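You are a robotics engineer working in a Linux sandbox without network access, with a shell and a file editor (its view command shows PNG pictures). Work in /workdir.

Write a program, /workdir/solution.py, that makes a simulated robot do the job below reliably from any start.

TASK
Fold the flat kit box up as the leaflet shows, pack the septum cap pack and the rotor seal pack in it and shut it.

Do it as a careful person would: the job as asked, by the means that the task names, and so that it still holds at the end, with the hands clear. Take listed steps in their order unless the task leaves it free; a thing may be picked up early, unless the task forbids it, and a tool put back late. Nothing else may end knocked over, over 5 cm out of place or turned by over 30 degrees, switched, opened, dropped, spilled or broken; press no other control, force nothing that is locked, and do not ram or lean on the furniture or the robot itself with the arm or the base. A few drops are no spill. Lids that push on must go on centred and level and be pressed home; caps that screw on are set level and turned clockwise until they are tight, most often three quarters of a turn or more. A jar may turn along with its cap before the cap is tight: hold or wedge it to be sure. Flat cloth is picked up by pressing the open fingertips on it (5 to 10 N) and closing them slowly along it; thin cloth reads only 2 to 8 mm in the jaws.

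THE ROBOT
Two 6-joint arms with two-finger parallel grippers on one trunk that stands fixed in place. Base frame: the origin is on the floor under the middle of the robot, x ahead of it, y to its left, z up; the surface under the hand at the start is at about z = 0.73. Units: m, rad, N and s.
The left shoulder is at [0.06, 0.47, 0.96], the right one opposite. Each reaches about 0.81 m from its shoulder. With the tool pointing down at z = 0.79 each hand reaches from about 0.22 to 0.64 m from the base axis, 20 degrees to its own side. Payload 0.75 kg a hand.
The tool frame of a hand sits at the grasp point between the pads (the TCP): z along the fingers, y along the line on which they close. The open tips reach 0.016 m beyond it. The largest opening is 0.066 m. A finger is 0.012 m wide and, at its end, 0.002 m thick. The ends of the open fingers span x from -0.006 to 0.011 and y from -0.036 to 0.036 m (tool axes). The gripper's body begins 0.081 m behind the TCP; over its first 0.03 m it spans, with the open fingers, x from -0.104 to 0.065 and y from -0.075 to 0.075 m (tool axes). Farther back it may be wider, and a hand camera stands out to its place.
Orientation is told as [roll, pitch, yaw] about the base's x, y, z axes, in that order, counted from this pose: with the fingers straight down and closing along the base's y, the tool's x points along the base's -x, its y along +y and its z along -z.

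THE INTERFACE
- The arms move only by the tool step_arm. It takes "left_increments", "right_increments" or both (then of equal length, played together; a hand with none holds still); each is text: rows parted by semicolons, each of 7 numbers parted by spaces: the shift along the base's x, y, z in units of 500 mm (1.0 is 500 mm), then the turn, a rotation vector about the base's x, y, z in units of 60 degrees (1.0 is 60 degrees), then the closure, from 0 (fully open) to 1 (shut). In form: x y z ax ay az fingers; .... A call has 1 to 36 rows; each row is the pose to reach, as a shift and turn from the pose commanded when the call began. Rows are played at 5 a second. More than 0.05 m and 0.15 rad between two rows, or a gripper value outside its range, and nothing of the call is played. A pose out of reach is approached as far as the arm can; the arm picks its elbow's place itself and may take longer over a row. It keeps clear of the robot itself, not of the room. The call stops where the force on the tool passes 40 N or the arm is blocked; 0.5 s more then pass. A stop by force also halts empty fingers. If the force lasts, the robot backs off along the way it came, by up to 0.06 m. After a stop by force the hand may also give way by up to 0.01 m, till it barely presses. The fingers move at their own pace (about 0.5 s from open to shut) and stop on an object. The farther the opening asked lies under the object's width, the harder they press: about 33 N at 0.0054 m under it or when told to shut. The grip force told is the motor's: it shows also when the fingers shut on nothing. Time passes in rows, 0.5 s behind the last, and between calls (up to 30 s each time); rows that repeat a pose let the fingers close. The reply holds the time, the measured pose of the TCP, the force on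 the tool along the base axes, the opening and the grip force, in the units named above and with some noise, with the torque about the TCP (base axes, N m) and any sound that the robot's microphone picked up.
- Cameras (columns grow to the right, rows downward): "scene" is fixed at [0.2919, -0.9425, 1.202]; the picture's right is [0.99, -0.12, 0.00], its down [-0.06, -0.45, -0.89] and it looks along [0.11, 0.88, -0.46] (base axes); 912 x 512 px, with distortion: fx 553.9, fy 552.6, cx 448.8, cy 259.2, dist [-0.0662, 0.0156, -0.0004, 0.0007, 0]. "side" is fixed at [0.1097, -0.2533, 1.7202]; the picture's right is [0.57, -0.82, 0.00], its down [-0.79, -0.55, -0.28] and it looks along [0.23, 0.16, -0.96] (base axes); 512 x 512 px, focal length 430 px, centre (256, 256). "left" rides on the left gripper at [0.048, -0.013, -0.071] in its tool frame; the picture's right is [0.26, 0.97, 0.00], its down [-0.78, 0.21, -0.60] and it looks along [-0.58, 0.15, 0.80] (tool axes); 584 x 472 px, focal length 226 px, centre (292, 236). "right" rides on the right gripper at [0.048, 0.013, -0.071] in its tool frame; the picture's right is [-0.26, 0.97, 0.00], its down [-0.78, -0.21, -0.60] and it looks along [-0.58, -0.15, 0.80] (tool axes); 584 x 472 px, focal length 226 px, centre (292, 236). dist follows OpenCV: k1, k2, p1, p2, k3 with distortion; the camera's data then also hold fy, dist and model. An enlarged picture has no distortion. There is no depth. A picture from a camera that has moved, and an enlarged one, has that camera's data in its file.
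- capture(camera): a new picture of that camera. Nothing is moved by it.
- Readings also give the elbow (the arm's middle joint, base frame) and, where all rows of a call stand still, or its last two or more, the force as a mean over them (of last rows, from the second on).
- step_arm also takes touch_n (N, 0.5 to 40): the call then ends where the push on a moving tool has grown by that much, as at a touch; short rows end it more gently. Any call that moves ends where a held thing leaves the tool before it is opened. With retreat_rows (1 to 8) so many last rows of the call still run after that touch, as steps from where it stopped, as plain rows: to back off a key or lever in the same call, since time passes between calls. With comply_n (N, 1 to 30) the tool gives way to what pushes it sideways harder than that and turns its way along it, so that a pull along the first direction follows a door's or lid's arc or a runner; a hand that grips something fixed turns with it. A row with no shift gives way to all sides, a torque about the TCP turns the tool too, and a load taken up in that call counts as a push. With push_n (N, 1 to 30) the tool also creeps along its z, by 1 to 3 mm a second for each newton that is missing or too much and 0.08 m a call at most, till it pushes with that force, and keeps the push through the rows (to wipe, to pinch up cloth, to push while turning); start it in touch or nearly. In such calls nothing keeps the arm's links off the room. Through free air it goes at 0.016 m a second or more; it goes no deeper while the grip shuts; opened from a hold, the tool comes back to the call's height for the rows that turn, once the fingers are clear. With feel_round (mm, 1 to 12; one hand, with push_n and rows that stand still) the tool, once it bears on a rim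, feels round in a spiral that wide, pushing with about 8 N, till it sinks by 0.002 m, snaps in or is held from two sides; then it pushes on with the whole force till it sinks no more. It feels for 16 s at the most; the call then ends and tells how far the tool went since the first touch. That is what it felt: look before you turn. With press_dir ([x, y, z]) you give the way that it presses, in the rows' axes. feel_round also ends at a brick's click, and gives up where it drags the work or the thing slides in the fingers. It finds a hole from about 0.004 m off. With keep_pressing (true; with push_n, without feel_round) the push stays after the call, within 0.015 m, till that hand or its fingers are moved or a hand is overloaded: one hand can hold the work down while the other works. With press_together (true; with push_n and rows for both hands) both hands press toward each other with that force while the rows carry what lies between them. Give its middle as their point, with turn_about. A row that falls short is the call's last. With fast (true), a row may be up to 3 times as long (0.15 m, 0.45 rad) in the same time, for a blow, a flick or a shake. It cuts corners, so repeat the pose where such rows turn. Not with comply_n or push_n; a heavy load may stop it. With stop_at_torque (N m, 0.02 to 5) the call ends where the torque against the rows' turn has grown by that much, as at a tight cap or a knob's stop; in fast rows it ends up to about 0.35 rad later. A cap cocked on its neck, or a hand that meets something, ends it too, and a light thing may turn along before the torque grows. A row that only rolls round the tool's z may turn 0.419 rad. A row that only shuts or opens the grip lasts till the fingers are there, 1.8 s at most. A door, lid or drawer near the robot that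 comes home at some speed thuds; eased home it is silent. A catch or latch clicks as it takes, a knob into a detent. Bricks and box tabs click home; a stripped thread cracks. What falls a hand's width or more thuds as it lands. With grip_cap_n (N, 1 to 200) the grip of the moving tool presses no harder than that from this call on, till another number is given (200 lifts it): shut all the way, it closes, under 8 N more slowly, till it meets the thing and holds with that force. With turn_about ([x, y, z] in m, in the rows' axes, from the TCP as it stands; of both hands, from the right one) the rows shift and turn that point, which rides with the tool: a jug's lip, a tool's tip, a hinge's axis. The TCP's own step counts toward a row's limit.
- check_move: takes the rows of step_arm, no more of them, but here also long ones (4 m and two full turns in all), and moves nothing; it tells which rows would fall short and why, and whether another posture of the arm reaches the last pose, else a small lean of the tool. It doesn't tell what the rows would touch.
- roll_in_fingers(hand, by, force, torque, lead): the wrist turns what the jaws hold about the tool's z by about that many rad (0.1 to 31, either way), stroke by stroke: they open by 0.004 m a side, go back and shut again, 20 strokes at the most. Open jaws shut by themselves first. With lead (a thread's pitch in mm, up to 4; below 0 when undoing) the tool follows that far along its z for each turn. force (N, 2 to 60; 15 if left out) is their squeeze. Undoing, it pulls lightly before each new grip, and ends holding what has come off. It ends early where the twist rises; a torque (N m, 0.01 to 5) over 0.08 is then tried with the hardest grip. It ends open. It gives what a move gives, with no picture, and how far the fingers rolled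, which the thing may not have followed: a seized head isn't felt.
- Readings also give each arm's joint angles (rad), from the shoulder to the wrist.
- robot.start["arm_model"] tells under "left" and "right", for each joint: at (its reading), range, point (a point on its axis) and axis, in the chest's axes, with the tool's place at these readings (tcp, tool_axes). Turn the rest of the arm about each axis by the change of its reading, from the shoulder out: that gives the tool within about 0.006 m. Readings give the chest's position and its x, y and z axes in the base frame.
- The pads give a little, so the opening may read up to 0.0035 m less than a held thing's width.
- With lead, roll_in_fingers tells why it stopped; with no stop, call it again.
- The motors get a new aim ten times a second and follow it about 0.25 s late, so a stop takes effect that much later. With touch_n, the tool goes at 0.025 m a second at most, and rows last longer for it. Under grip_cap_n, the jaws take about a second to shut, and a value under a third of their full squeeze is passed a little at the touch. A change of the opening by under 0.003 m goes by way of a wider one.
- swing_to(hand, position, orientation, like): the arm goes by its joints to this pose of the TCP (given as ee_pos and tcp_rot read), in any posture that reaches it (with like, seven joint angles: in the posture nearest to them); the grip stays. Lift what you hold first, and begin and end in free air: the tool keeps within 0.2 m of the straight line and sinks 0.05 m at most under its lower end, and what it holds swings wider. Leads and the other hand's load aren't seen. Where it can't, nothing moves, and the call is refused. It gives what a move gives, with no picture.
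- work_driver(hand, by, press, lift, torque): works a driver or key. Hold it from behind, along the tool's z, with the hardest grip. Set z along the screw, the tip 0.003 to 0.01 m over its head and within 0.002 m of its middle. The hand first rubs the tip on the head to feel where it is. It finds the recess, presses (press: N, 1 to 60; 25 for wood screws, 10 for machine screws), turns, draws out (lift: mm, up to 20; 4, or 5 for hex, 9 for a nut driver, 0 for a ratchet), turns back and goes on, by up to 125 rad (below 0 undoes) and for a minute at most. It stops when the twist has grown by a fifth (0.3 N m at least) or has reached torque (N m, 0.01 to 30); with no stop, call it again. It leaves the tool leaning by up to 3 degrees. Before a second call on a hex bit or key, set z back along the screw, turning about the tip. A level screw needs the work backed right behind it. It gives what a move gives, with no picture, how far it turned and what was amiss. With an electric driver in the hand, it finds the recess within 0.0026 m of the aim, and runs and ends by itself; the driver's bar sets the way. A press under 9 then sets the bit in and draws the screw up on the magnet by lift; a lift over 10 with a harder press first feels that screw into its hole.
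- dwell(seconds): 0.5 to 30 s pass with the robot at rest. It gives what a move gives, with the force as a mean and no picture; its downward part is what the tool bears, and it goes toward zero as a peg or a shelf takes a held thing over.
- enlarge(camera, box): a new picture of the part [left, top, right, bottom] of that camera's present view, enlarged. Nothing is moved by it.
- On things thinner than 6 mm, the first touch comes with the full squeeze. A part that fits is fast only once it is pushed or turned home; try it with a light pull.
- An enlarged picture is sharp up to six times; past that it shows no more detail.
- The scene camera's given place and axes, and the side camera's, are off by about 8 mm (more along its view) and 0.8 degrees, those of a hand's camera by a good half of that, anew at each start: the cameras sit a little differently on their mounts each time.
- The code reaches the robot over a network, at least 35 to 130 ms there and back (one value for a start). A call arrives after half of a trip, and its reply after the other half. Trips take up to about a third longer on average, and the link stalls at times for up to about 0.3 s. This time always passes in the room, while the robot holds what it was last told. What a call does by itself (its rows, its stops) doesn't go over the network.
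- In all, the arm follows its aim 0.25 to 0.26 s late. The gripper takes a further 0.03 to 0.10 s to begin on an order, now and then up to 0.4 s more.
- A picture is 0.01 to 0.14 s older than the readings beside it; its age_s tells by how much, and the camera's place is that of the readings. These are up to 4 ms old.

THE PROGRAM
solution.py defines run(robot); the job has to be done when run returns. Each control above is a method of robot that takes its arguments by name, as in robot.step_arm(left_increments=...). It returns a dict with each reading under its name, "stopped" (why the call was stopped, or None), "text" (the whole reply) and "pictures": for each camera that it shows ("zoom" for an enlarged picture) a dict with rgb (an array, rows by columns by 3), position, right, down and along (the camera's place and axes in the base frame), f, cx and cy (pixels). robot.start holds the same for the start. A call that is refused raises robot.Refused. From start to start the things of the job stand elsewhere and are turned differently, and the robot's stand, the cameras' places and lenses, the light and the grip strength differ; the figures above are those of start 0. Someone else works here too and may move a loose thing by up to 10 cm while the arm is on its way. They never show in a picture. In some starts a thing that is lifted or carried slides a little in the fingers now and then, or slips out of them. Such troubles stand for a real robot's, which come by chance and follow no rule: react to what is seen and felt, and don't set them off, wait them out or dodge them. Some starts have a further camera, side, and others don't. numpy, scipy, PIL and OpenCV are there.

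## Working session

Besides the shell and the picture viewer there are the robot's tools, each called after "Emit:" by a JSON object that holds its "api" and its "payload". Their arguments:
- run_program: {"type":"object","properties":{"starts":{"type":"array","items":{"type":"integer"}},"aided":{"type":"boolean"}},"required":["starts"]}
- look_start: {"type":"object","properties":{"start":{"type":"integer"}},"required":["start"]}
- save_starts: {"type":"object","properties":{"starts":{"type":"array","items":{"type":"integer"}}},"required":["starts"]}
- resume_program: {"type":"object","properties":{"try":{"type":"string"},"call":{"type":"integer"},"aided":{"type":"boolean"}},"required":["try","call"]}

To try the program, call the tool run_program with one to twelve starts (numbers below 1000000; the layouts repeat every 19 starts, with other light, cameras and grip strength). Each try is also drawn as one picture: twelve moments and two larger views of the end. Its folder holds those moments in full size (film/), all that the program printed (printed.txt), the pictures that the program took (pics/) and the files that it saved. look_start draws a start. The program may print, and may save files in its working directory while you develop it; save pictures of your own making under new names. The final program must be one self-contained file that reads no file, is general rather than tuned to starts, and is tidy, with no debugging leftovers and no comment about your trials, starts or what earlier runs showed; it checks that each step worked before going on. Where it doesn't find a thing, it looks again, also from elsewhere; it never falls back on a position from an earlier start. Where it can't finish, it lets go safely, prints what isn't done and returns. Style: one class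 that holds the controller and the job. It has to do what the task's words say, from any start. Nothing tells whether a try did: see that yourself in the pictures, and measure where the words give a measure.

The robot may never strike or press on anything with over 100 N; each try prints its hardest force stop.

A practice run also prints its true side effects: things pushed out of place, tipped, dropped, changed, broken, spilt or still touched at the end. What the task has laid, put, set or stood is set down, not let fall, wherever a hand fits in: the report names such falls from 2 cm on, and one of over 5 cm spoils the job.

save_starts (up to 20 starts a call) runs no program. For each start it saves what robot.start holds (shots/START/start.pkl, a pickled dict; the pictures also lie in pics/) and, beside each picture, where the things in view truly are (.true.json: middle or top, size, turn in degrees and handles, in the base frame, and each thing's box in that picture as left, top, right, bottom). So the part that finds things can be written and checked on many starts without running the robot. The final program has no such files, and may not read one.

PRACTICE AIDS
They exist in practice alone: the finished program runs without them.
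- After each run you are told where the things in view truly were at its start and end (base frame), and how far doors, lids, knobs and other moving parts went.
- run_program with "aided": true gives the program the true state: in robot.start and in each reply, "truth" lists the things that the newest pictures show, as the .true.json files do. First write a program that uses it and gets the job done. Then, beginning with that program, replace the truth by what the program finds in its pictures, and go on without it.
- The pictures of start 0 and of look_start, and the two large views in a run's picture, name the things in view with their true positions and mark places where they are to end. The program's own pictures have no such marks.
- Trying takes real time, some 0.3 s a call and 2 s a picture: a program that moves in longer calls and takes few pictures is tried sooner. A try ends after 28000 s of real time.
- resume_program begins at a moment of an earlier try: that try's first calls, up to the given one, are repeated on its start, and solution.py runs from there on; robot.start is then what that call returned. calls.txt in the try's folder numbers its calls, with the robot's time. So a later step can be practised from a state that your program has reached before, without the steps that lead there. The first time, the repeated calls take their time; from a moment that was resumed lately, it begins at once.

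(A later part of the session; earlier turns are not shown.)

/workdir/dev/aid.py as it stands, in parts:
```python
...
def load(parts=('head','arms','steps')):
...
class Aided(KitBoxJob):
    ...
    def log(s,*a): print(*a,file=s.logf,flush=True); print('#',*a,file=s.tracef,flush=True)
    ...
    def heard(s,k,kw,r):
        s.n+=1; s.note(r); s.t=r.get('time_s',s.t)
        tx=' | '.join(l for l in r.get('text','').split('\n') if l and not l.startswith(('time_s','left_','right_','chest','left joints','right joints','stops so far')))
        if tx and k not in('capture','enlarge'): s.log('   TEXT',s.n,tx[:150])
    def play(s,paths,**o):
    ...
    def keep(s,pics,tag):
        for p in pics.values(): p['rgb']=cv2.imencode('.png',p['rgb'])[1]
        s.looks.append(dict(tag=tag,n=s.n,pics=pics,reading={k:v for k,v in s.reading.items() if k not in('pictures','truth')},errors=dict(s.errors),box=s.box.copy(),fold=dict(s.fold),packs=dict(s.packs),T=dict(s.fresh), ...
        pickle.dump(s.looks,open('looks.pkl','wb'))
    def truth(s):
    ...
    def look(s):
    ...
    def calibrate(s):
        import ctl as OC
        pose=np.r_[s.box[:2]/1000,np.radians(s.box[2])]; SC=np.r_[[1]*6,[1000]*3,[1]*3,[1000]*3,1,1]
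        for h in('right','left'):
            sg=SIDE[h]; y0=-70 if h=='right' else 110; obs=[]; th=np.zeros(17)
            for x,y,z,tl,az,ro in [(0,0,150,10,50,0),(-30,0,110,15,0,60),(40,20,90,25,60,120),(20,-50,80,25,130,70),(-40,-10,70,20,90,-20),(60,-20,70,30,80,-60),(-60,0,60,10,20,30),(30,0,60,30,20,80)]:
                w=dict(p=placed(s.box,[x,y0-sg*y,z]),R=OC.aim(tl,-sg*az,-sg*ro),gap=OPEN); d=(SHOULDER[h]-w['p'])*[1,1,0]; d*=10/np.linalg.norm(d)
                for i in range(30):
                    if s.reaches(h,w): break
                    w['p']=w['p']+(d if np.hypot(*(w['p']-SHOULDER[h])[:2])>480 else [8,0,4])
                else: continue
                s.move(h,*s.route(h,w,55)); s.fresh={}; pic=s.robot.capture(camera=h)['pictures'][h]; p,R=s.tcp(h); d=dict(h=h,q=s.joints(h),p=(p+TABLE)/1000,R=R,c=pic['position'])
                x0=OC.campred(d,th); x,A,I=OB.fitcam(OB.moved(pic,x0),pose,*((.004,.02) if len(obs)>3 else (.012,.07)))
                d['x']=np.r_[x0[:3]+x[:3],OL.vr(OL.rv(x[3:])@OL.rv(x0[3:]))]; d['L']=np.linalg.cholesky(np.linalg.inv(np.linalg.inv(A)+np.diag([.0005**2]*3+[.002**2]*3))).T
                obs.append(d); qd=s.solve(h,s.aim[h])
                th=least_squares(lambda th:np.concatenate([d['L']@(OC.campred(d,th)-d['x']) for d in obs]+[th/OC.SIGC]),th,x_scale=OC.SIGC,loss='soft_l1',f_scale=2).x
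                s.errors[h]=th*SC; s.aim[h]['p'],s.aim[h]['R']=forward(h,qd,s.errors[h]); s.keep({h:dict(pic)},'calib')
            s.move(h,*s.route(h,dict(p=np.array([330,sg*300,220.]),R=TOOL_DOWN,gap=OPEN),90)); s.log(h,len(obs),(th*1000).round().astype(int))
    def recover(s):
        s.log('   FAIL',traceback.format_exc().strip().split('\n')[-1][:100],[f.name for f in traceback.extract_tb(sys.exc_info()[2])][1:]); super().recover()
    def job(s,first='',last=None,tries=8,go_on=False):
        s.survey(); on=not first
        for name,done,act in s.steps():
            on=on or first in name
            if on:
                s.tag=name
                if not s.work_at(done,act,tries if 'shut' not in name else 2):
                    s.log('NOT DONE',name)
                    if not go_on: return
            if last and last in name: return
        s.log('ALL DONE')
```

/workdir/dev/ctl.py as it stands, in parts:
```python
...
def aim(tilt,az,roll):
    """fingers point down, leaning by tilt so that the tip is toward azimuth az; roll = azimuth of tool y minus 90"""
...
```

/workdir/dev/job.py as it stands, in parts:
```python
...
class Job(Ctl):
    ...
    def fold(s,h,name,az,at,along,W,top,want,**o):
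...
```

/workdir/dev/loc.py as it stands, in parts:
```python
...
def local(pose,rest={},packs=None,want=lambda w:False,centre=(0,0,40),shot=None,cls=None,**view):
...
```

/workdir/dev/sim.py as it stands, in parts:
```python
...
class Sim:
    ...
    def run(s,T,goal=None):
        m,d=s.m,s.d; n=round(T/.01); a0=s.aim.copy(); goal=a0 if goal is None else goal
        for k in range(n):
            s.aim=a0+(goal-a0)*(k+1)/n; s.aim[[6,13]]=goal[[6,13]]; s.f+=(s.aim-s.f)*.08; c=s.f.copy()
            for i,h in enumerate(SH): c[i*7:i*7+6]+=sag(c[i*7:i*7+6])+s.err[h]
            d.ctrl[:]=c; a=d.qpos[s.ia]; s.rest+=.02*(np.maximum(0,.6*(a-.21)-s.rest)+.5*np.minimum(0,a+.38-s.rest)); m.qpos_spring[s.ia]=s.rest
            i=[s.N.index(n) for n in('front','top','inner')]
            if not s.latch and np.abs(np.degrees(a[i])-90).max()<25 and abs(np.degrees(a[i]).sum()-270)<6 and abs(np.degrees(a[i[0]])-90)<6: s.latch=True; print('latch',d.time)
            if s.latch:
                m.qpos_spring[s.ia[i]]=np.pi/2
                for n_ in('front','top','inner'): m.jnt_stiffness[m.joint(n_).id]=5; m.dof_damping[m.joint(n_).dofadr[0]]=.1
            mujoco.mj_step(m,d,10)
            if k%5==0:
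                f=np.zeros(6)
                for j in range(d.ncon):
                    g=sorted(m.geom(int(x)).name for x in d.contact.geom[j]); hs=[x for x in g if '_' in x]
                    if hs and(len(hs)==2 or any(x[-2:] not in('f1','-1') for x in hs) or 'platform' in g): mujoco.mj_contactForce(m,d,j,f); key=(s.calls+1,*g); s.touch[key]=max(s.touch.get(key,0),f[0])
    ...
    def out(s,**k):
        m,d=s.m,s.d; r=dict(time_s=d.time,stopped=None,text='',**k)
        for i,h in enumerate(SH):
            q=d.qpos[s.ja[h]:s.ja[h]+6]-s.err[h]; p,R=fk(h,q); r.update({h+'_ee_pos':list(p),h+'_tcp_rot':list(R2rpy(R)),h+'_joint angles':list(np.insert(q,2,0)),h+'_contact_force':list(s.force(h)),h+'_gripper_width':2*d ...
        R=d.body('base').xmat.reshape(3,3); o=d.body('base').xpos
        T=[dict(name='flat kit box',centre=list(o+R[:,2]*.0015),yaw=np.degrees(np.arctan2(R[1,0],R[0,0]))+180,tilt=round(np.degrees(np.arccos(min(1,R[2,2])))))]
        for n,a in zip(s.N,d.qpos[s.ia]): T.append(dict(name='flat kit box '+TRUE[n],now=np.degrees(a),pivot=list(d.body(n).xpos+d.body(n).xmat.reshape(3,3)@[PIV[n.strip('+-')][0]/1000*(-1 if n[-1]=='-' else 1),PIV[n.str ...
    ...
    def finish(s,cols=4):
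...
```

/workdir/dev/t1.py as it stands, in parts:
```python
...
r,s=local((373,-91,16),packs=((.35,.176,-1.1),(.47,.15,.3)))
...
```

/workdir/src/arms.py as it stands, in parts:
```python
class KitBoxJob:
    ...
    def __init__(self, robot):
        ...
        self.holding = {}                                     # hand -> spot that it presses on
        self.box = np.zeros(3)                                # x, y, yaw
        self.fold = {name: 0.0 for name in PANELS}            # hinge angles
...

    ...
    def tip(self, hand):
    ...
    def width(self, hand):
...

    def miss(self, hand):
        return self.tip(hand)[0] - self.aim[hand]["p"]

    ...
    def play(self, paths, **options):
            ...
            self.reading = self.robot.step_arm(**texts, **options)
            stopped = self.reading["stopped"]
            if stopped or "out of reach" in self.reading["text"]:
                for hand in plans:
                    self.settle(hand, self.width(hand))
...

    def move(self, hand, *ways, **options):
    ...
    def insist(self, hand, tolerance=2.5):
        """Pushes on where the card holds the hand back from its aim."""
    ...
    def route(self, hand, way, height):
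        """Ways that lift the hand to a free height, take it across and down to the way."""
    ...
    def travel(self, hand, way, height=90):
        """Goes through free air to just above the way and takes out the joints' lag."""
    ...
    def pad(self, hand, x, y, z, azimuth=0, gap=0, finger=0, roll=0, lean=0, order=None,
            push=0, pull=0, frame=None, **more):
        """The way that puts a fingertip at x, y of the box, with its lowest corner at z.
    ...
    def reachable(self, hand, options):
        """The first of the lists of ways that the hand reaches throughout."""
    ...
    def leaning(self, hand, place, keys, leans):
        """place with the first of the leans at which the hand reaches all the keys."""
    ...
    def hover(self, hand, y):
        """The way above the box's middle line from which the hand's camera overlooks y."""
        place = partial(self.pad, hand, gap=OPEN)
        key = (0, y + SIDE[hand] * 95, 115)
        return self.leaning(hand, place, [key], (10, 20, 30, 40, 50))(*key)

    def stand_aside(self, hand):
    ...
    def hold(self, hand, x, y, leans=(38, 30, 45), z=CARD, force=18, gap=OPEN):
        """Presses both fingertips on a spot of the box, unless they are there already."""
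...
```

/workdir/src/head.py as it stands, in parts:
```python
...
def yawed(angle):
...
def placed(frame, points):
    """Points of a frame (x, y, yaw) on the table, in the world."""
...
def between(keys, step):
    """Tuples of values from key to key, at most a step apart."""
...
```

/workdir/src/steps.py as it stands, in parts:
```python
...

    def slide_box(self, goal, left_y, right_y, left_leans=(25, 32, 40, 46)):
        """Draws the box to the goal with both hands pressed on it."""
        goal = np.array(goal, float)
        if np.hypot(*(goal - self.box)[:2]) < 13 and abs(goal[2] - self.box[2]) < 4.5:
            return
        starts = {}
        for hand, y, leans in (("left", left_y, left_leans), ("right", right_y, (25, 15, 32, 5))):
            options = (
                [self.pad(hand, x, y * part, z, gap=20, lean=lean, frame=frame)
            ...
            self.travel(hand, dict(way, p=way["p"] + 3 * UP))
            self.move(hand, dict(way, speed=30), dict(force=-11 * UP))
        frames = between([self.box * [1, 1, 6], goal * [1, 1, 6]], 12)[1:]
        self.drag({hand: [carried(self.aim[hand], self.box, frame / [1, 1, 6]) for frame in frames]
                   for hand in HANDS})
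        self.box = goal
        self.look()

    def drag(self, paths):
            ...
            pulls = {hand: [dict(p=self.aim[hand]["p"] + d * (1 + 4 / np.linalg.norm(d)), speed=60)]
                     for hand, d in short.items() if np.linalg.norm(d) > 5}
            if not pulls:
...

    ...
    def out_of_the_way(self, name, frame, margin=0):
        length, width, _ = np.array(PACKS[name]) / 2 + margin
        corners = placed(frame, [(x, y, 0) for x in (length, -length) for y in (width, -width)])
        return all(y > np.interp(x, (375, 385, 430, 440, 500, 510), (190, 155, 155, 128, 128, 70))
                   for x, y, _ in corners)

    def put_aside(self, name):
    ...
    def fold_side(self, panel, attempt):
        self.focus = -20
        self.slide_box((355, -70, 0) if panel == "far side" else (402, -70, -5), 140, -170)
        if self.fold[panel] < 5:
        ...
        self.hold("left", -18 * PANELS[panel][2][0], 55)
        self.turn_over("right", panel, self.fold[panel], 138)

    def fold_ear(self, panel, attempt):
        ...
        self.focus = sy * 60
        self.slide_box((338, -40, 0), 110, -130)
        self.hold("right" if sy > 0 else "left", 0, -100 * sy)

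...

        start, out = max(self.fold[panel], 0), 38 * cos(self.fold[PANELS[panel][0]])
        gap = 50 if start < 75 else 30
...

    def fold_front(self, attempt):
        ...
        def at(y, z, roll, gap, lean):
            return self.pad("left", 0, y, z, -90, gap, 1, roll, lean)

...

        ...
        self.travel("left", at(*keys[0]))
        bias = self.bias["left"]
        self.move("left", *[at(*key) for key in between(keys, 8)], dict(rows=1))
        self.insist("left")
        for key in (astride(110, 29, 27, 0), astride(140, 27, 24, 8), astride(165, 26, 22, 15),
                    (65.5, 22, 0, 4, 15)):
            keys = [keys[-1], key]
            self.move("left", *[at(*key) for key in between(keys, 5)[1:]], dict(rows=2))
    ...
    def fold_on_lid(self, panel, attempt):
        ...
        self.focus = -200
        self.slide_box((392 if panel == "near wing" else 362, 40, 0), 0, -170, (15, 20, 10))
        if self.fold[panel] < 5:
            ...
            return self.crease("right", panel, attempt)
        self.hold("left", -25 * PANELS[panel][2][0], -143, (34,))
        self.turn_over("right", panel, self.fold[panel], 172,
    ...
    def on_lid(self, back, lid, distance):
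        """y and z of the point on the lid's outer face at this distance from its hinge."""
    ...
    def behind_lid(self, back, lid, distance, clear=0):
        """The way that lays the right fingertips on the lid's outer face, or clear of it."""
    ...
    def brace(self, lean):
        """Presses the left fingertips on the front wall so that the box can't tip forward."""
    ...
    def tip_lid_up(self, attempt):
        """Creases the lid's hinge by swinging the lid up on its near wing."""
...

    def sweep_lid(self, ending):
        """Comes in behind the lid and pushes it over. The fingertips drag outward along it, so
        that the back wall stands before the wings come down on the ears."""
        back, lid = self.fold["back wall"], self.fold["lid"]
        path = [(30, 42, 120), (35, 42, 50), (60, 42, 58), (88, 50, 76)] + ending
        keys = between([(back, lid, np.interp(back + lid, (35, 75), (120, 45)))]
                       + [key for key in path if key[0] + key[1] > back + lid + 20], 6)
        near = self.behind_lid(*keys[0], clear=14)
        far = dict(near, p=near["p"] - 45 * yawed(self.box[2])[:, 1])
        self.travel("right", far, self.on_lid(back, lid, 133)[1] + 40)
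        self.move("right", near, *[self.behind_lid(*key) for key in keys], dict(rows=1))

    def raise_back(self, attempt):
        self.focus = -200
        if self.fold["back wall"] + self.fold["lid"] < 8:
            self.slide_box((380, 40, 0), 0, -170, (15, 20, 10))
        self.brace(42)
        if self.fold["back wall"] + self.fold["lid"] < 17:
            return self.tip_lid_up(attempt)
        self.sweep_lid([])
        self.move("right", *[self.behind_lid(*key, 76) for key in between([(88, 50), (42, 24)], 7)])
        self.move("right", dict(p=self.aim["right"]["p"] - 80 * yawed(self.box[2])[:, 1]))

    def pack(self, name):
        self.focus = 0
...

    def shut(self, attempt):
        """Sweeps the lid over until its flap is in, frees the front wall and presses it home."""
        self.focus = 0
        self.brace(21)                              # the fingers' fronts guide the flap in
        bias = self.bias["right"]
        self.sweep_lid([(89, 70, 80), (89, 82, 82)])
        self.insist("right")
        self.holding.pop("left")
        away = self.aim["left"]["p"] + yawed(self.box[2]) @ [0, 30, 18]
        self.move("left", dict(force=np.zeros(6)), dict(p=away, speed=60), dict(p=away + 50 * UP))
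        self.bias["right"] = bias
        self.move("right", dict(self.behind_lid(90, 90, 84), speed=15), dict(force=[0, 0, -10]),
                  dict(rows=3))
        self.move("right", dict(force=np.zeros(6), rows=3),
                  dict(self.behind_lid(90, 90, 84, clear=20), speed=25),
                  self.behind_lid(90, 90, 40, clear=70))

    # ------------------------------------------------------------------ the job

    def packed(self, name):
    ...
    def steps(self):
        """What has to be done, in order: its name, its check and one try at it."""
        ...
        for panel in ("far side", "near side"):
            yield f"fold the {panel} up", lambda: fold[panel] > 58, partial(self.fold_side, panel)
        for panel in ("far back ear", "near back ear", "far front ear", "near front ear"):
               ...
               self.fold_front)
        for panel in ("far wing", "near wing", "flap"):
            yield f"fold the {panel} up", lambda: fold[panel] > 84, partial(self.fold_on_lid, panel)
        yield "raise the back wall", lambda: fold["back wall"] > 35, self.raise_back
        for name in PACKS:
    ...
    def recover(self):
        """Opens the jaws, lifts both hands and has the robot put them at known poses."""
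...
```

View /workdir/runs/051_start10/film.png

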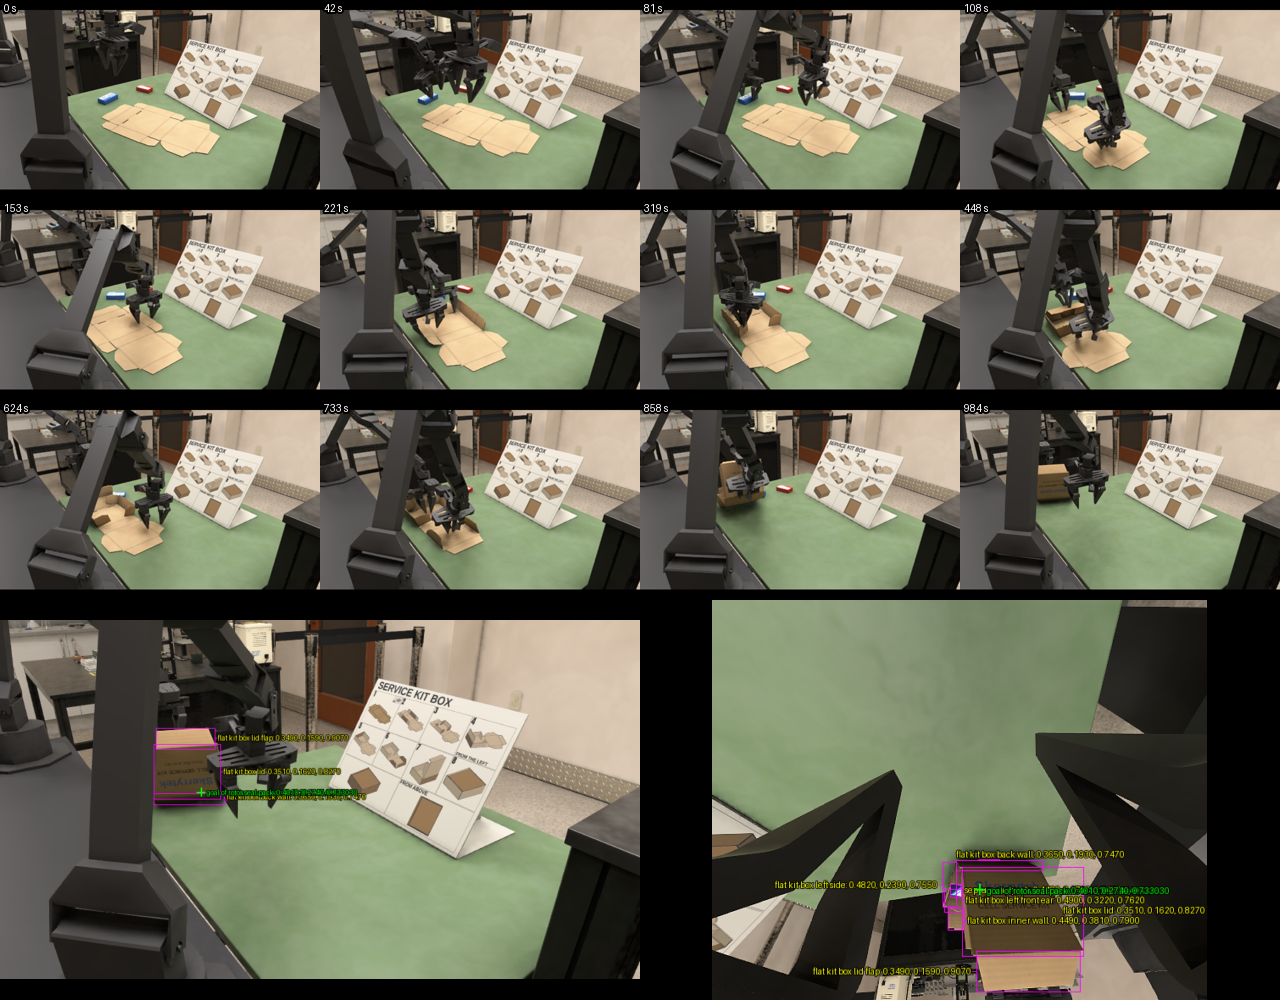

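```bash
cd /workdir; cat dev/loc.py dev/t1.py dev/t2.py dev/t5.py; python - <<'E'
import re
def sub(f,a,b,n=1):
    t=open(f).read(); assert a in t,(f,a); open(f,'w').write(t.replace(a,b,n))
# plateau hinge in the local model
sub('dev/sim.py',"m.qpos_spring[s.ia]=s.rest\n","m.qpos_spring[s.ia]=s.rest\n            if not hasattr(s,'k0'): s.ji=[m.joint(n).id for n in s.N]; s.k0=m.jnt_stiffness[s.ji]*[1.6 if n=='top' else 1.3 for n in s.N]\n            m.jnt_stiffness[s.ji]=s.k0*np.minimum(1,15.2/(np.degrees(s.rest).clip(0)/1.5+12))\n")
sub('src/steps.py','''        starts = {}
        for hand, y, leans in (("left", left_y, left_leans), ("right", right_y, (25, 15, 32, 5))):
''','''        if self.fold["far side"] > 58:
            self.lead_box(goal)
        else:
            self.slide_box(goal)
        self.box = goal
        self.look()

    def lead_box(self, goal):
        """Takes the box by its far side wall and moves it to the goal."""
        def at(frame, z, gap=0, out=0, lean=0):
            return self.pad("right", 81.5 + out, -15, z, gap=gap, lean=lean, frame=frame)

        at = self.leaning("right", at, [(frame, z) for frame in (self.box, goal) for z in (26, 90)],
                          (15, 22, 29, 36, 5))
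        out = 40 * cos(self.fold["far side"])
        self.stand_aside("left")
        self.travel("right", at(self.box, 26, 44, out))
        self.move("right", at(self.box, 26, 44, out), dict(at(self.box, 26), rows=3))
        if self.width("right") > 0.3 and self.move("right", at(self.box, 29),
                                                   dict(at(goal, 29), speed=70), dict(rows=1)):
            self.insist("right", 1.5)
            self.move("right", dict(p=self.aim["right"]["p"] - 3 * UP))
        self.move("right", dict(gap=30, rows=2), dict(p=self.aim["right"]["p"] + 60 * UP))

    def slide_box(self, goal):
        """Draws the flat blank to the goal with both hands pressed on it."""
        starts = {}
        for hand, y, leans in (("left", 140, (25, 32, 40, 46)), ("right", -170, (25, 15, 32, 5))):
''')
sub('src/steps.py','''    def slide_box(self, goal, left_y, right_y, left_leans=(25, 32, 40, 46)):
        """Draws the box to the goal with both hands pressed on it."""
''','''    def bring_box(self, goal):
        """Moves the box to where the hands reach what comes next, unless it is there."""
''')
sub('src/steps.py','''                   for hand in HANDS})
        self.box = goal
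        self.look()
''','''                   for hand in HANDS})
''')
sub('src/steps.py','dict(force=-11 * UP)','dict(force=-10 * UP)')
sub('src/steps.py','for hand, d in short.items() if np.linalg.norm(d) > 5}','for hand, d in short.items() if np.linalg.norm(d) > 5 and self.load(hand) < 24}')
sub('src/arms.py','''    def miss(self''','''    def load(self, hand):
        return np.linalg.norm(self.reading[f"{hand}_contact_force"])

    def miss(self''')
sub('src/steps.py','self.slide_box((355, -70, 0) if panel == "far side" else (402, -70, -5), 140, -170)','self.bring_box((355, -70, 0) if panel == "far side" else (402, -70, -5))')
sub('src/steps.py','self.fold[panel], 138)','self.fold[panel], self.variant.get("side", 163))')
sub('src/steps.py','self.slide_box((338, -40, 0), 110, -130)','self.bring_box((338, -28, 0))',2)
sub('src/steps.py','self.slide_box((392 if panel == "near wing" else 362, 40, 0), 0, -170, (15, 20, 10))','self.bring_box((388 if panel == "near wing" else 362, 42, 0))')
sub('src/steps.py','self.slide_box((380, 40, 0), 0, -170, (15, 20, 10))','self.bring_box((384, 42, 0))')
sub('src/steps.py','-143, (34,))','-141, (34, 37, 40))')
sub('src/steps.py','lambda: fold[panel] > 58, partial(self.fold_side','lambda: fold[panel] > 80, partial(self.fold_side')
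sub('src/steps.py','("far wing", "near wing", "flap"):\n            yield','("far wing", "flap", "near wing"):\n            yield')
sub('src/steps.py','''        corners = placed(frame, [(x, y, 0) for x in (length, -length) for y in (width, -width)])
        return all(y > np.interp(x, (375, 385, 430, 440, 500, 510), (190, 155, 155, 128, 128, 70))
                   for x, y, _ in corners)''','''        corners = placed(frame, [(x, y, 0) for x in (length, -length) for y in (width, -width)])
        fingers = placed(frame, [(0, 50, 0), (0, -50, 0)])
        return (all(y > np.interp(x, (375, 385, 430, 440, 500, 510), (200, 162, 162, 130, 130, 70))
                    for x, y, _ in corners) and all(x > 485 or y > 125 for x, y, _ in fingers))''')
sub('src/arms.py','''        place = partial(self.pad, hand, gap=OPEN)
        key = (0, y + SIDE[hand] * 95, 115)
        return self.leaning(hand, place, [key], (10, 20, 30, 40, 50))(*key)
''','''        frame = [*placed(self.box, [0, y, 0])[:2], 0]
        return self.reachable(hand, (
            [self.pad(hand, x, SIDE[hand] * back, 115, gap=OPEN, lean=lean, frame=frame)]
            for back in (95, 140, 50, 185, 0) for x in (0, -50, 50, 100)
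            for lean in (10, 20, 30, 40)))[0]
''')
sub('src/steps.py','''            self.insist("left")
        self.bias["left"] = bias
''','''            self.insist("left")
        self.move("left", dict(force=-8 * UP), dict(rows=2), dict(force=np.zeros(6)))
        self.bias["left"] = bias
''')
# harness: pictures as jpeg in one file a look, calibration that survives a failed move
sub('dev/aid.py',"cv2.imencode('.png',p['rgb'])[1]","cv2.imencode('.jpg',p['rgb'],[cv2.IMWRITE_JPEG_QUALITY,96,cv2.IMWRITE_JPEG_SAMPLING_FACTOR,cv2.IMWRITE_JPEG_SAMPLING_FACTOR_444])[1]")
sub('dev/aid.py',"        pickle.dump(s.looks,open('looks.pkl','wb'))","        os.makedirs('looks',exist_ok=True); pickle.dump(s.looks[-1],open(f'looks/{s.n:04d}.pkl','wb'))")
sub('dev/aid.py',"                s.move(h,*s.route(h,w,55)); s.fresh={};","                try: s.move(h,*s.route(h,w,55))\n                except RuntimeError: s.recover(); continue\n                s.fresh={};")
sub('dev/aid.py',"if tx and k not in('capture','enlarge'): s.log('   TEXT',s.n,tx[:150])","if tx and k not in('capture','enlarge') and 'limit at' not in tx: s.log('   TEXT',s.n,tx[:130])")
sub('dev/aid.py',"traceback.format_exc().strip().split('\\n')[-1][:100],[f.name for f in traceback.extract_tb(sys.exc_info()[2])][1:])","traceback.format_exc().strip().split('\\n')[-1][14:].replace('the force on the tool passed its limit at','').replace('stopped in ','')[:28],'/'.join([f.name for f in traceback.extract_tb(sys.exc_info()[2]) if f.name not in('move','play')][1:]))")
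sub('dev/aid.py',"s.tag=name\n","s.tag=name.replace('fold the ','').replace('roll the front wall over and lock it','front').replace(' out of the way','')\n")
E
```

```text
from aid import *
import sim
def local(pose,rest={},packs=None,want=lambda w:False,centre=(0,0,40),shot=None,cls=None,**view):
    os.makedirs('/workdir/tmp/dry',exist_ok=True); os.chdir('/workdir/tmp/dry')
    r=sim.Sim(pose=(pose[0]/1000,pose[1]/1000,np.radians(pose[2])),rest={OLD[k]:v for k,v in rest.items()},packs=packs,cams=None if shot is None else pickle.load(open(f'/workdir/shots/{shot}/start.pkl','rb'))['pictures']); r.want=want; r.view=view; r.centre=centre
    def swing_to(hand,position,orientation):
        i=list(sim.SH).index(hand); R=sim.rpy2R(orientation); g=r.aim.copy(); g[i*7:i*7+6]=sim.ik(hand,np.array(position),R); r.cmd[hand]=(np.array(position),R); r.run(1.5,g); r.run(.5); r.calls+=1; return r.out()
    r.swing_to=swing_to
    return r,(cls or Aided)(r,sys.stdout)
from loc import *
r,s=local((373,-91,16),packs=((.35,.176,-1.1),(.47,.15,.3)))
try: s.job(tries=4)
finally: r.finish()
from loc import *
F={'far side':89,'near side':89,'front wall':90,'wall top':90,'inner wall':90,'far front ear':90,'near front ear':90,'far back ear':83,'near back ear':83,'far wing':96,'near wing':93,'flap':93}
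r,s=local((380,40,0),F,packs=((.49,.18,-1.5),(.57,.17,-1.5)),want=lambda w:w[-1] in('tip_lid_up','sweep_lid','raise_back','shut'),centre=(0,-100,90),az=0,el=10,half=.28)
try: s.job('raise',tries=3)
finally: r.finish(5)
from loc import *
F={'far side':71,'near side':73,'far front ear':79,'near front ear':79,'far back ear':79,'near back ear':79}
r,s=local((345,-41,-3),F,packs=((.47,.18,1.57),(.58,.18,0)),want=lambda w:'fold_front' in w and w[-1] in('turn_over','fold_front'),centre=(0,90,40),az=0,el=10,half=.15)
try: s.job('roll',tries=4)
finally: r.finish(5)
```

```bash
cd /workdir; python - <<'E'
def sub(f,a,b,n=1):
    t=open(f).read(); assert a in t,(f,a); open(f,'w').write(t.replace(a,b,n))
sub('src/steps.py','''        goal = np.array(goal, float)
        if np.hypot(*(goal - self.box)[:2]) < 13 and abs(goal[2] - self.box[2]) < 4.5:
            return
        if self.fold["far side"] > 58:
''','''        goal, walled = np.array(goal, float), self.fold["far side"] > 58
        shift, turn = np.hypot(*(goal - self.box)[:2]), abs(goal[2] - self.box[2])
        if max(shift, 3 * turn) < (9 if walled else 18):
            return
        if walled:
''')
E
cat > dev/t5.py <<'E'
from loc import *
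a=float(sys.argv[1])
F={'far side':a,'near side':a,'far front ear':79,'near front ear':79,'far back ear':79,'near back ear':79,'wall top':7,'inner wall':32}
r,s=local((339,-29,-1),F,packs=((.47,.18,1.57),(.58,.18,0)),want=lambda w:'fold_front' in w and w[-1] in('turn_over','fold_front'),centre=(0,70,40),az=0,el=10,half=.11)
try: s.job('roll','roll',tries=1)
finally: r.finish(4)
E
cd dev; for a in 72 86; do python t5.py $a; grep fold_front ../tmp/dry/trace.txt | sed -E 's/dR\[[^]]*\] //g; s/ +/ /g'| cut -c1-150; done
```

```text
4 t=8 survey: top=7 in=32 fs=72 ffe=79 fbe=79 ns=72 nfe=79 nbe=79 [339. -29.  -1.]
18 t=41 front: front=46 top=29 in=69 [340. -29.  -1.]
NOT DONE roll the front wall over and lock it
6 fold_front/hold r at[ 0 -100 7] e[0 0 0] F23 w66.0/66.0 g0 box[0 0 0] 
7 fold_front/travel l at[ 0 177 22] e[1 -1 1] F0 w-1.3/0.0 g8 box[0 0 0] 
8 fold_front l at[0 54 45] e[0 1 0] F1 w50.0/49.9 g0 box[1 0 0] front=90 top=20 in=64 fs=78 ffe=96 ns=78 nfe=96
9 fold_front l at[0 55 36] e[0 0 1] F3 w39.2/38.8 g1 box[1 0 0] in=90 fs=82 ffe=91 ns=82 nfe=91
10 fold_front l at[0 59 29] e[0 0 2] F4 w27.8/27.2 g2 box[1 0 0] top=23 in=113 fs=85 ns=85
11 fold_front l at[0 65 25] e[1 0 3] F2 w17.5/16.3 g3 box[1 0 0] top=35 in=124 fs=87 ns=87
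12 fold_front/insist l at[0 65 25] e[1 0 2] F2 w17.4/16.3 g3 box[1 0 0] 
13 fold_front/insist l at[0 65 25] e[1 0 3] F2 w17.3/16.3 g3 box[1 0 0] 
14 fold_front l at[0 68 24] e[1 1 0] F5 w8.2/4.0 g13 box[1 0 0] top=58 in=121
15 fold_front l at[0 68 24] e[1 1 -2] F4 w8.4/4.0 g13 box[1 0 0] top=60 in=119 ns=88
16 fold_front l at[0 68 92] e[-1 0 -1] F0 w30.0/30.0 g0 box[1 0 0] front=46 top=29 in=69 fs=72 ffe=79 ns=72 nfe=79
4 t=8 survey: top=7 in=32 fs=87 ffe=79 fbe=79 ns=87 nfe=79 nbe=79 [339. -29.  -1.]
16 t=39 front: front=46 top=28 in=71 ffe=84 nfe=84 [340. -29.  -1.]
NOT DONE roll the front wall over and lock it
6 fold_front/hold r at[ 0 -100 7] e[0 0 0] F23 w66.0/66.0 g0 box[0 0 0] 
7 fold_front/travel l at[ 0 177 22] e[1 -1 1] F0 w-1.3/0.0 g8 box[0 0 0] 
8 fold_front l at[0 54 45] e[0 1 0] F1 w50.0/49.9 g0 box[1 0 0] front=90 top=21 in=63 ffe=90 nfe=90
9 fold_front l at[0 55 36] e[0 0 1] F3 w39.2/38.8 g1 box[1 0 0] in=90
10 fold_front l at[0 59 29] e[0 1 1] F3 w27.6/27.2 g1 box[1 0 0] in=117
11 fold_front l at[0 65 25] e[0 0 1] F3 w17.4/16.3 g3 box[1 0 0] top=32 in=128
12 fold_front l at[0 68 24] e[0 1 0] F3 w8.2/4.0 g13 box[1 0 0] top=56 in=123
13 fold_front l at[0 68 24] e[0 1 -1] F2 w8.4/4.0 g13 box[1 0 0] top=59 in=120 ns=89
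14 fold_front l at[0 68 92] e[-2 0 -1] F0 w30.0/30.0 g0 box[1 0 0] front=46 top=28 in=71 ffe=84 ns=86 nfe=84
```

```bash
cd /workdir; python - <<'E'
def sub(f,a,b,n=1):
    t=open(f).read(); assert a in t,(f,a); open(f,'w').write(t.replace(a,b,n))
sub('src/arms.py','''            stopped = self.reading["stopped"]
''','''            stopped = self.reading["stopped"]
            self.clicked |= "click" in self.reading["text"]
''')
sub('src/arms.py','''        self.box = np.zeros(3) ''','''        self.clicked = False
        self.box = np.zeros(3) ''')
sub('src/steps.py','return self.pad("left", 0, y, z, -90, gap, 1, roll, lean)','return self.pad("left", -48, y, z, -90, gap, 1, roll, lean)')
sub('src/steps.py','''        bias = self.bias["left"]
        self.move("left", *[at(*key) for key in between(keys, 8)]''','''        bias, self.clicked = self.bias["left"], False
        self.move("left", *[at(*key) for key in between(keys, 8)]''')
sub('src/steps.py','''        self.move("left", dict(force=-8 * UP), dict(rows=2), dict(force=np.zeros(6)))
        self.bias["left"] = bias
''','''        if not self.clicked:
            self.move("left", dict(gap=0, rows=3), grip_cap_n=7)
            self.move("left", dict(p=self.aim["left"]["p"] - 6 * UP, force=-12 * UP, rows=5))
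            self.move("left", dict(force=np.zeros(6), p=self.tip("left")[0], rows=2))
        if not self.clicked:
            self.hold("right", 58, 66, (45, 50), z=52, force=20, gap=20)
            self.move("left", dict(rows=3), grip_cap_n=200)
            self.move("right", *self.route("right", self.hover("right", -60), 90))
        self.move("left", dict(rows=1), grip_cap_n=200)
        self.bias["left"] = bias
''')
sub('dev/sim.py',"s.latch=True; print('latch',d.time)","s.latch=True; s.noise='heard: click'")
sub('dev/sim.py',"text='',**k)","text=s.__dict__.pop('noise',''),**k)")
E
cd dev; for a in 86; do python t5.py $a; grep fold_front ../tmp/dry/trace.txt | sed -E 's/dR\[[^]]*\] //g; s/ +/ /g'| cut -c1-150; done
```

```text
4 t=8 survey: top=7 in=32 fs=87 ffe=79 fbe=79 ns=87 nfe=79 nbe=79 [339. -29.  -1.]
   TEXT 14 heard: click
19 t=42 front: front=90 top=90 in=90 fs=89 ffe=90 ns=89 nfe=90 [340. -29.  -1.]
6 fold_front/hold r at[ 0 -100 7] e[0 0 0] F23 w66.0/66.0 g0 box[0 0 0] 
7 fold_front/travel l at[-48 177 22] e[1 -1 1] F0 w-1.3/0.0 g8 box[0 0 0] 
8 fold_front l at[-48 54 45] e[0 1 0] F1 w50.0/49.9 g0 box[0 0 0] front=90 top=21 in=63 ffe=90 nfe=90
9 fold_front l at[-48 55 36] e[0 0 1] F3 w39.2/38.8 g1 box[0 0 0] in=90
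10 fold_front l at[-48 59 29] e[0 0 1] F3 w27.6/27.2 g1 box[1 0 0] in=117
11 fold_front l at[-48 65 25] e[0 0 1] F4 w17.2/16.3 g3 box[1 0 0] top=31 in=128
12 fold_front l at[-48 68 24] e[0 1 0] F3 w8.1/4.0 g12 box[1 0 0] top=56 in=123
13 fold_front l at[-48 68 24] e[0 1 0] F2 w8.5/0.0 g7 box[1 0 0] top=58 in=121 ns=89
14 fold_front l at[-48 68 18] e[0 1 -3] F11 w9.2/0.0 g7 box[0 0 0] top=90 in=90 fs=89
15 fold_front l at[-48 68 15] e[0 0 0] F5 w9.3/0.0 g7 box[0 0 0] 
16 fold_front l at[-48 68 15] e[0 0 -1] F3 w8.7/0.0 g25 box[1 0 0] 
17 fold_front l at[-48 68 92] e[0 1 -2] F0 w30.0/30.0 g0 box[1 0 0] 
```

```bash
cd /workdir; cp -r src /tmp/src2; sed -i 's/self.clicked |= "click"/self.clicked |= "clack"/' /tmp/src2/arms.py; cd dev; (SRC=/tmp/src2 python t5.py 86; grep fold_front ../tmp/dry/trace.txt | tail -7| sed -E 's/dR\[[^]]*\] //g; s/ +/ /g'| cut -c1-150); rm -r /tmp/src2; time python t1.py
```

```text
4 t=8 survey: top=7 in=32 fs=87 ffe=79 fbe=79 ns=87 nfe=79 nbe=79 [339. -29.  -1.]
   TEXT 14 heard: click
23 t=52 front: front=90 top=90 in=90 fs=89 ffe=90 ns=89 nfe=90 [339. -29.  -1.]
14 fold_front l at[-48 68 18] e[0 1 -3] F11 w9.2/0.0 g7 box[0 0 0] top=90 in=90 fs=89
15 fold_front l at[-48 68 15] e[0 0 0] F5 w9.3/0.0 g7 box[0 0 0] 
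17 fold_front/hold r at[58 66 56] e[0 -1 -4] F18 w20.0/20.0 g0 box[0 -1 0] 
18 fold_front l at[-48 68 15] e[0 0 -2] F14 w8.7/0.0 g25 box[0 -1 0] 
19 fold_front r at[ 2 -155 116] e[1 2 1] F0 w66.0/66.0 g0 box[1 0 0] 
20 fold_front l at[-48 68 15] e[0 0 -2] F0 w8.7/0.0 g25 box[1 0 0] 
21 fold_front l at[-48 68 92] e[0 1 -2] F0 w30.0/30.0 g0 box[0 0 0] 
4 t=8 survey:  [373. -91.  16.]
11 t=23 move the septum cap pack:  [373. -91.  16.]
18 t=40 move the rotor seal pack:  [373. -91.  16.]
27 t=56 far side up:  [356. -72.   2.]
35 t=71 far side up: fs=12 [343. -76.   2.]
45 t=93 far side up: fs=86 ffe=-19 fbe=-19 [343. -77.   1.]
54 t=107 near side up:  [403. -70.  -5.]
62 t=121 near side up: ns=17 [412. -71.  -5.]
72 t=134 near side up:  [402. -70.  -5.]
82 t=154 near side up: ns=87 nfe=-19 nbe=-19 [405. -70.  -5.]
92 t=170 far back ear in:  [338. -28.  -0.]
102 t=197 far back ear in: fbe=82 [339. -30.  -0.]
111 t=227 near back ear in: nbe=82 [341. -31.   0.]
121 t=257 far front ear in: fs=87 ffe=83 [341. -30.   0.]
130 t=287 near front ear in: ns=88 nfe=83 [344. -28.  -1.]
137 t=304 front: in=13 [344. -29.  -1.]
143 t=321 front: top=4 in=33 [345. -30.  -1.]
   TEXT 151 heard: click
156 t=348 front: front=90 top=90 in=90 fs=89 ffe=90 nfe=90 [345. -30.  -1.]
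165 t=364 far wing up:  [362.  42.   0.]
173 t=379 far wing up: fw=10 [358.  41.  -1.]
183 t=402 far wing up: fw=100 [358.  41.  -2.]
191 t=425 flap up: flap=16 [359.  54.  -1.]
201 t=441 flap up:  [363.  42.  -0.]
211 t=466 flap up: flap=99 [363.  43.  -0.]
220 t=485 near wing up:  [388.  42.  -0.]
228 t=499 near wing up: nw=16 [393.  45.   2.]
238 t=520 near wing up: nw=99 [394.  46.   2.]
248 t=537 raise the back wall:  [384.  43.  -0.]
256 t=555 raise the back wall: lid=21 [395.  47.  -2.]
263 t=576 raise the back wall: back=24 lid=36 [409.  46.  -1.]
269 t=594 raise the back wall: back=32 lid=38 fbe=84 nbe=84 [415.  44.   0.]
275 t=610 raise the back wall:  [418.  43.   1.]
NOT DONE raise the back wall
real	1m54.635s
user	1m54.714s
sys	0m0.076s
```

```bash
cd /workdir; grep -A14 -m1 -E "^# .*raise the back" tmp/dry/trace.txt | sed -E 's/dR\[[^]]*\] //g; s/ +/ /g'| cut -c1-150; grep -A5 -m1 -E "^# .*back=24" tmp/dry/trace.txt | sed -E 's/dR\[[^]]*\] //g; s/ +/ /g'| cut -c1-150
```

```text
# 248 t=537 raise the back wall: [384. 43. -0.]
249 hold/travel l at[34 62 64] e[1 0 2] F0 w30.0/30.0 g0 box[0 0 0] 
250 brace/hold l at[34 62 55] e[1 0 0] F17 w29.8/30.0 g0 box[1 0 -1] 
251 tip_lid_up/travel r at[-76 -212 33] e[-1 -1 -2] F0 w36.0/36.0 g0 box[5 1 -1] 
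252 raise_back/tip_lid_up r at[-76 -212 27] e[2 0 0] F5 w2.5/0.0 g19 box[6 2 0] nw=90
253 raise_back/tip_lid_up r at[-76 -133 98] e[4 -4 0] F2 w2.5/0.0 g20 box[8 3 -1] lid=62
254 raise_back/tip_lid_up r at[-76 -188 128] e[-1 0 -3] F0 w36.0/36.0 g0 box[10 4 0] lid=21 nw=99
255 r at[ 0 -295 116] e[-1 0 -2] F0 w66.0/66.0 g0 box[12 4 0] 
# 256 t=555 raise the back wall: lid=21 [395. 47. -2.]
257 sweep_lid/travel r at[-30 -284 30] e[-1 0 -1] F0 w30.0/30.0 g0 box[3 1 -1] 
259 raise_back/sweep_lid r at[-30 -18 101] e[6 -3 0] F1 w29.9/30.0 g0 box[10 1 0] tilt1 back=70 lid=72 fs=91 fbe=131 fw=132 ns=91 nbe=132 nw=132
260 raise_back r at[-30 -144 100] e[1 0 1] F0 w30.0/30.0 g0 box[11 0 0] back=30 lid=42 fs=89 fbe=84 fw=100 ns=89 nbe=84 nw=99
261 raise_back r at[-30 -224 100] e[1 1 0] F0 w30.0/30.0 g0 box[12 0 0] back=24 lid=36
262 r at[ 3 -295 116] e[0 0 -1] F0 w66.0/66.0 g0 box[13 0 -1] 
# 263 t=576 raise the back wall: back=24 lid=36 [409. 46. -1.]
# 263 t=576 raise the back wall: back=24 lid=36 [409. 46. -1.]
264 sweep_lid/travel r at[-30 -215 80] e[1 1 1] F0 w30.0/30.0 g0 box[2 -1 0] 
265 raise_back/sweep_lid r at[-30 -18 101] e[1 -2 -2] F0 w30.0/30.0 g0 box[4 -1 0] back=82 lid=59 fbe=89 fw=102 nbe=89
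266 raise_back r at[-30 -144 100] e[0 0 -1] F0 w30.0/30.0 g0 box[5 -1 -1] back=33 lid=39 fbe=84 fw=100 nbe=84
267 raise_back r at[-30 -224 100] e[0 0 -1] F0 w30.0/30.0 g0 box[5 -1 -1] 
268 r at[ 1 -295 116] e[-1 0 -2] F0 w66.0/66.0 g0 box[6 -2 0] 
```

```bash
cd /workdir; python - <<'E'
def sub(f,a,b,n=1):
    t=open(f).read(); assert a in t,(f,a); open(f,'w').write(t.replace(a,b,n))
def cut(f,a,b,new):
    t=open(f).read(); i=t.index(a); j=t.index(b,i); open(f,'w').write(t[:i]+new+t[j:])
cut('src/steps.py','    def sweep_lid','    def pack(self','''    def sweep_lid(self, ending):
        """Comes in behind the lid and pushes close to its hinge, so that the back wall stands
        before the wings come down on the ears."""
        back, lid = self.fold["back wall"], self.fold["lid"]
        lift, start = max(0, 68 - back - lid), np.interp(back + lid, (42, 66), (120, 20))
        lifted, bent = (back + 0.15 * lift, lid + 0.85 * lift), max(lid + 10, 40)
        keys = between([(back, lid, start), (*lifted, start), (*lifted, 20),
                        (max(back + 8, 35), bent, 20), (90, bent, 22)] + ending, 6)
        near = self.behind_lid(*keys[0], clear=14)
        far = dict(near, p=near["p"] - 45 * yawed(self.box[2])[:, 1])
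        self.travel("right", far, self.on_lid(back, lid, 133)[1] + 40)
        self.move("right", near, *[self.behind_lid(*key) for key in keys], dict(rows=1))

    def raise_back(self, attempt):
        self.focus = -200
        self.bring_box((384, 42, 0))
        self.brace(42)
        if self.fold["back wall"] + self.fold["lid"] < 17:
            return self.tip_lid_up(attempt)
        self.sweep_lid([])
        self.move("right", *[self.behind_lid(*key, 22) for key in between([(90, 40), (42, 30)], 7)])
        self.move("right", dict(p=self.aim["right"]["p"] - 90 * yawed(self.box[2])[:, 1]))

''')
cut('src/steps.py','    def shut(self','    # ------------------------------------------------------------------ the job','''    def shut(self, attempt):
        """Sweeps the lid over until its flap is in, frees the front wall and presses it home."""
        self.focus = 0
        self.brace(21)                              # the fingers' fronts guide the flap in
        bias = self.bias["right"]
        self.sweep_lid([(90, 66, 42), (89, 82, 54)])
        self.insist("right")
        self.holding.pop("left")
        away = self.aim["left"]["p"] + yawed(self.box[2]) @ [0, 30, 18]
        self.move("left", dict(force=np.zeros(6)), dict(p=away, speed=60), dict(p=away + 50 * UP))
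        self.bias["right"] = bias
        self.move("right", dict(self.behind_lid(90, 90, 56), speed=15), dict(force=[0, 0, -6]))
        self.hold("left", 0, 48, z=52, force=14, gap=50)
        self.move("right", dict(force=np.zeros(6), rows=2), self.behind_lid(90, 90, 20, clear=70))
        self.move("left", dict(force=np.zeros(6), rows=3),
                  dict(p=self.aim["left"]["p"] + 20 * UP, speed=25))
        self.stand_aside("left")

''')
sub('src/steps.py','fold["back wall"] > 35,','fold["back wall"] > 30,')
sub('src/steps.py','start, out = max(self.fold[panel], 0), 38','start, out = max(self.fold[panel], -25), 38')
sub('src/steps.py','''        if max(shift, 3 * turn) < (9 if walled else 18):''','''        if max(shift, 3 * turn) < (slack if walled else 18):''')
sub('src/steps.py','def bring_box(self, goal):','def bring_box(self, goal, slack=10):')
sub('src/steps.py','self.bring_box((384, 42, 0))','self.bring_box((384, 42, 0), 25)')
sub('dev/sim.py',"            if s.latch:\n","""            j=[s.N.index(n) for n in('back','lid')]
            if np.degrees(a[j]).sum()>177 and np.degrees(a[j[0]])>85 and not hasattr(s,'shut'): s.shut=1; s.noise='heard: click'
            if hasattr(s,'shut'): m.qpos_spring[s.ia[j]]=np.pi/2; m.jnt_stiffness[[m.joint(n).id for n in('back','lid')]]=1
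            if s.latch:
""")
E
sed -i "s/'far back ear':83,'near back ear':83,'far wing':96,'near wing':93,'flap':93/'far back ear':80,'near back ear':80,'far wing':95,'near wing':93,'flap':95/" dev/t2.py
cd dev; python t2.py; grep -v -E "travel|carry|^#" ../tmp/dry/trace.txt | sed -E 's/dR\[[^]]*\] //g; s/w[0-9.]+\/[0-9.]+ g[0-9-]+ //g; s/ +/ /g'| cut -c1-150
```

```text
   TEXT 1 heard: click
4 t=8 survey: front=90 top=90 in=90 flap=95 fs=90 ffe=90 fbe=80 fw=95 ns=90 nfe=90 nbe=80 nw=93 [380.  40.   0.]
12 t=26 raise the back wall: lid=21 [392.  44.  -2.]
19 t=49 raise the back wall: back=27 lid=24 fbe=83 nbe=83 [405.  44.  -1.]
25 t=67 raise the back wall: back=29 [410.  42.  -0.]
NOT DONE raise the back wall
3 l at[ 0 155 116] e[0 0 0] F0 r at[ 0 -115 116] e[0 -1 -1] F0 box[0 0 0] front=90 top=90 in=90 flap=95 fs=90 ffe=90 fbe=80 fw=95 ns=90 nfe=90 nbe=80 
6 brace/hold l at[34 62 55] e[1 0 0] F18 box[1 0 -1] 
8 raise_back/tip_lid_up r at[-76 -211 27] e[2 0 1] F4 box[6 2 0] nw=90
9 raise_back/tip_lid_up r at[-76 -133 98] e[5 -5 0] F2 box[8 3 -1] lid=62
10 raise_back/tip_lid_up r at[-76 -188 128] e[-1 -1 -3] F0 box[10 4 -1] lid=21 nw=93
11 r at[ 0 -295 116] e[-1 0 -2] F0 box[12 4 -1] 
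15 raise_back/sweep_lid r at[-30 -59 68] e[5 -2 0] F0 box[10 1 0] back=81 lid=54 fbe=89 nbe=89
16 raise_back r at[-30 -120 52] e[2 0 0] F0 box[11 1 0] back=41 lid=31 fbe=86 nbe=86
17 raise_back r at[-30 -210 52] e[1 1 0] F0 box[11 1 -1] back=27 lid=24 fbe=83 nbe=83
18 r at[ 3 -295 116] e[0 0 -1] F0 box[13 0 -1] 
21 raise_back/sweep_lid r at[-30 -59 68] e[0 0 0] F0 box[3 -1 0] back=82 lid=59 fbe=89 nbe=89
22 raise_back r at[-30 -120 52] e[0 -1 -2] F0 box[4 -1 0] back=42 lid=30 fbe=86 nbe=86
23 raise_back r at[-30 -210 52] e[0 0 -1] F0 box[4 -2 -1] back=29 lid=24 fbe=84 nbe=84
24 r at[ 2 -295 116] e[-1 -1 -2] F0 box[5 -2 0] 
```

```bash
cd /workdir; python - <<'E'
def sub(f,a,b,n=1):
    t=open(f).read(); assert a in t,(f,a); open(f,'w').write(t.replace(a,b,n))
sub('src/steps.py','(42, 66), (120, 20))','(42, 66), (120, 18))')
sub('src/steps.py','''(*lifted, 20),
                        (max(back + 8, 35), bent, 20), (90, bent, 22)]''','''(*lifted, 16),
                        (max(back + 8, 35), bent, 20), (93, bent, 38)]''')
sub('src/steps.py','[self.behind_lid(*key, 22) for key in between([(90, 40), (42, 30)], 7)]','[self.behind_lid(*key, 38) for key in between([(90, 40), (42, 30)], 7)]')
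sub('src/steps.py','[(90, 66, 42), (89, 82, 54)]','[(91, 64, 52), (89, 82, 64)]')
sub('src/steps.py','behind_lid(90, 90, 56)','behind_lid(90, 90, 68)')
sub('src/steps.py','fold["back wall"] > 30,','fold["back wall"] > 24,')
E
cd dev; python t2.py; grep -v -E "travel|carry|^#" ../tmp/dry/trace.txt | tail -n +6 | sed -E 's/dR\[[^]]*\] //g; s/w[0-9.]+\/[0-9.]+ g[0-9-]+ //g; s/ +/ /g'| cut -c1-150
```

```text
   TEXT 1 heard: click
4 t=8 survey: front=90 top=90 in=90 flap=95 fs=90 ffe=90 fbe=80 fw=95 ns=90 nfe=90 nbe=80 nw=93 [380.  40.   0.]
12 t=26 raise the back wall: lid=21 [392.  44.  -2.]
19 t=49 raise the back wall: back=33 lid=25 fbe=85 nbe=85 [405.  43.  -1.]
26 t=63 pack the septum cap pack:  [405.  43.  -1.]
33 t=78 pack the rotor seal pack:  [405.  42.  -1.]
   TEXT 41 heard: click
48 t=111 shut the lid: back=91 lid=91 fbe=90 nbe=90 [412.  43.  -2.]
ALL DONE
11 r at[ 0 -295 116] e[-1 0 -2] F0 box[12 4 -1] 
15 raise_back/sweep_lid r at[-30 -45 78] e[5 -3 -1] F1 box[12 0 6] tilt5 back=91 lid=50 fbe=90 nbe=90
16 raise_back r at[-30 -125 68] e[1 0 0] F0 box[12 -1 3] tilt3 back=39 lid=27 fbe=86 nbe=86
17 raise_back r at[-30 -215 68] e[1 1 0] F0 box[12 -1 1] tilt1 back=34 lid=25
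18 r at[ 3 -295 116] e[0 0 -1] F0 box[13 -1 0] 
25 l at[-2 155 116] e[1 -1 2] F0 r at[ 2 -295 116] e[0 0 1] F0 box[0 0 0] 
32 l at[-2 155 116] e[0 0 -1] F0 r at[ 2 -295 116] e[0 0 1] F0 box[0 0 0] 
35 brace/hold l at[34 62 53] e[0 1 0] F20 box[2 -1 -1] 
37 shut/sweep_lid r at[-30 -10 64] e[5 -2 2] F6 box[13 -1 -1] back=91 lid=78 flap=106 fbe=90 nbe=90
38 shut/insist r at[-30 -10 64] e[6 -1 2] F8 box[13 0 -1] 
39 shut/insist r at[-30 -10 64] e[5 -1 2] F9 box[13 0 -1] 
40 shut l at[34 92 121] e[2 -2 2] F0 box[8 1 0] lid=82 flap=95
41 shut r at[-30 -4 55] e[-2 -1 -4] F6 box[8 1 0] lid=93
43 shut/hold l at[0 48 56] e[-3 3 -8] F8 box[8 1 0] 
44 shut r at[-30 -52 125] e[1 1 1] F0 box[8 1 0] 
45 shut l at[0 48 76] e[-3 1 -2] F0 box[8 1 0] lid=91
46 shut/stand_aside l at[-2 225 116] e[0 0 -1] F0 box[8 1 0] 
47 l at[-2 155 116] e[0 0 0] F0 r at[ 2 -295 116] e[1 1 0] F0 box[8 1 0] 
```

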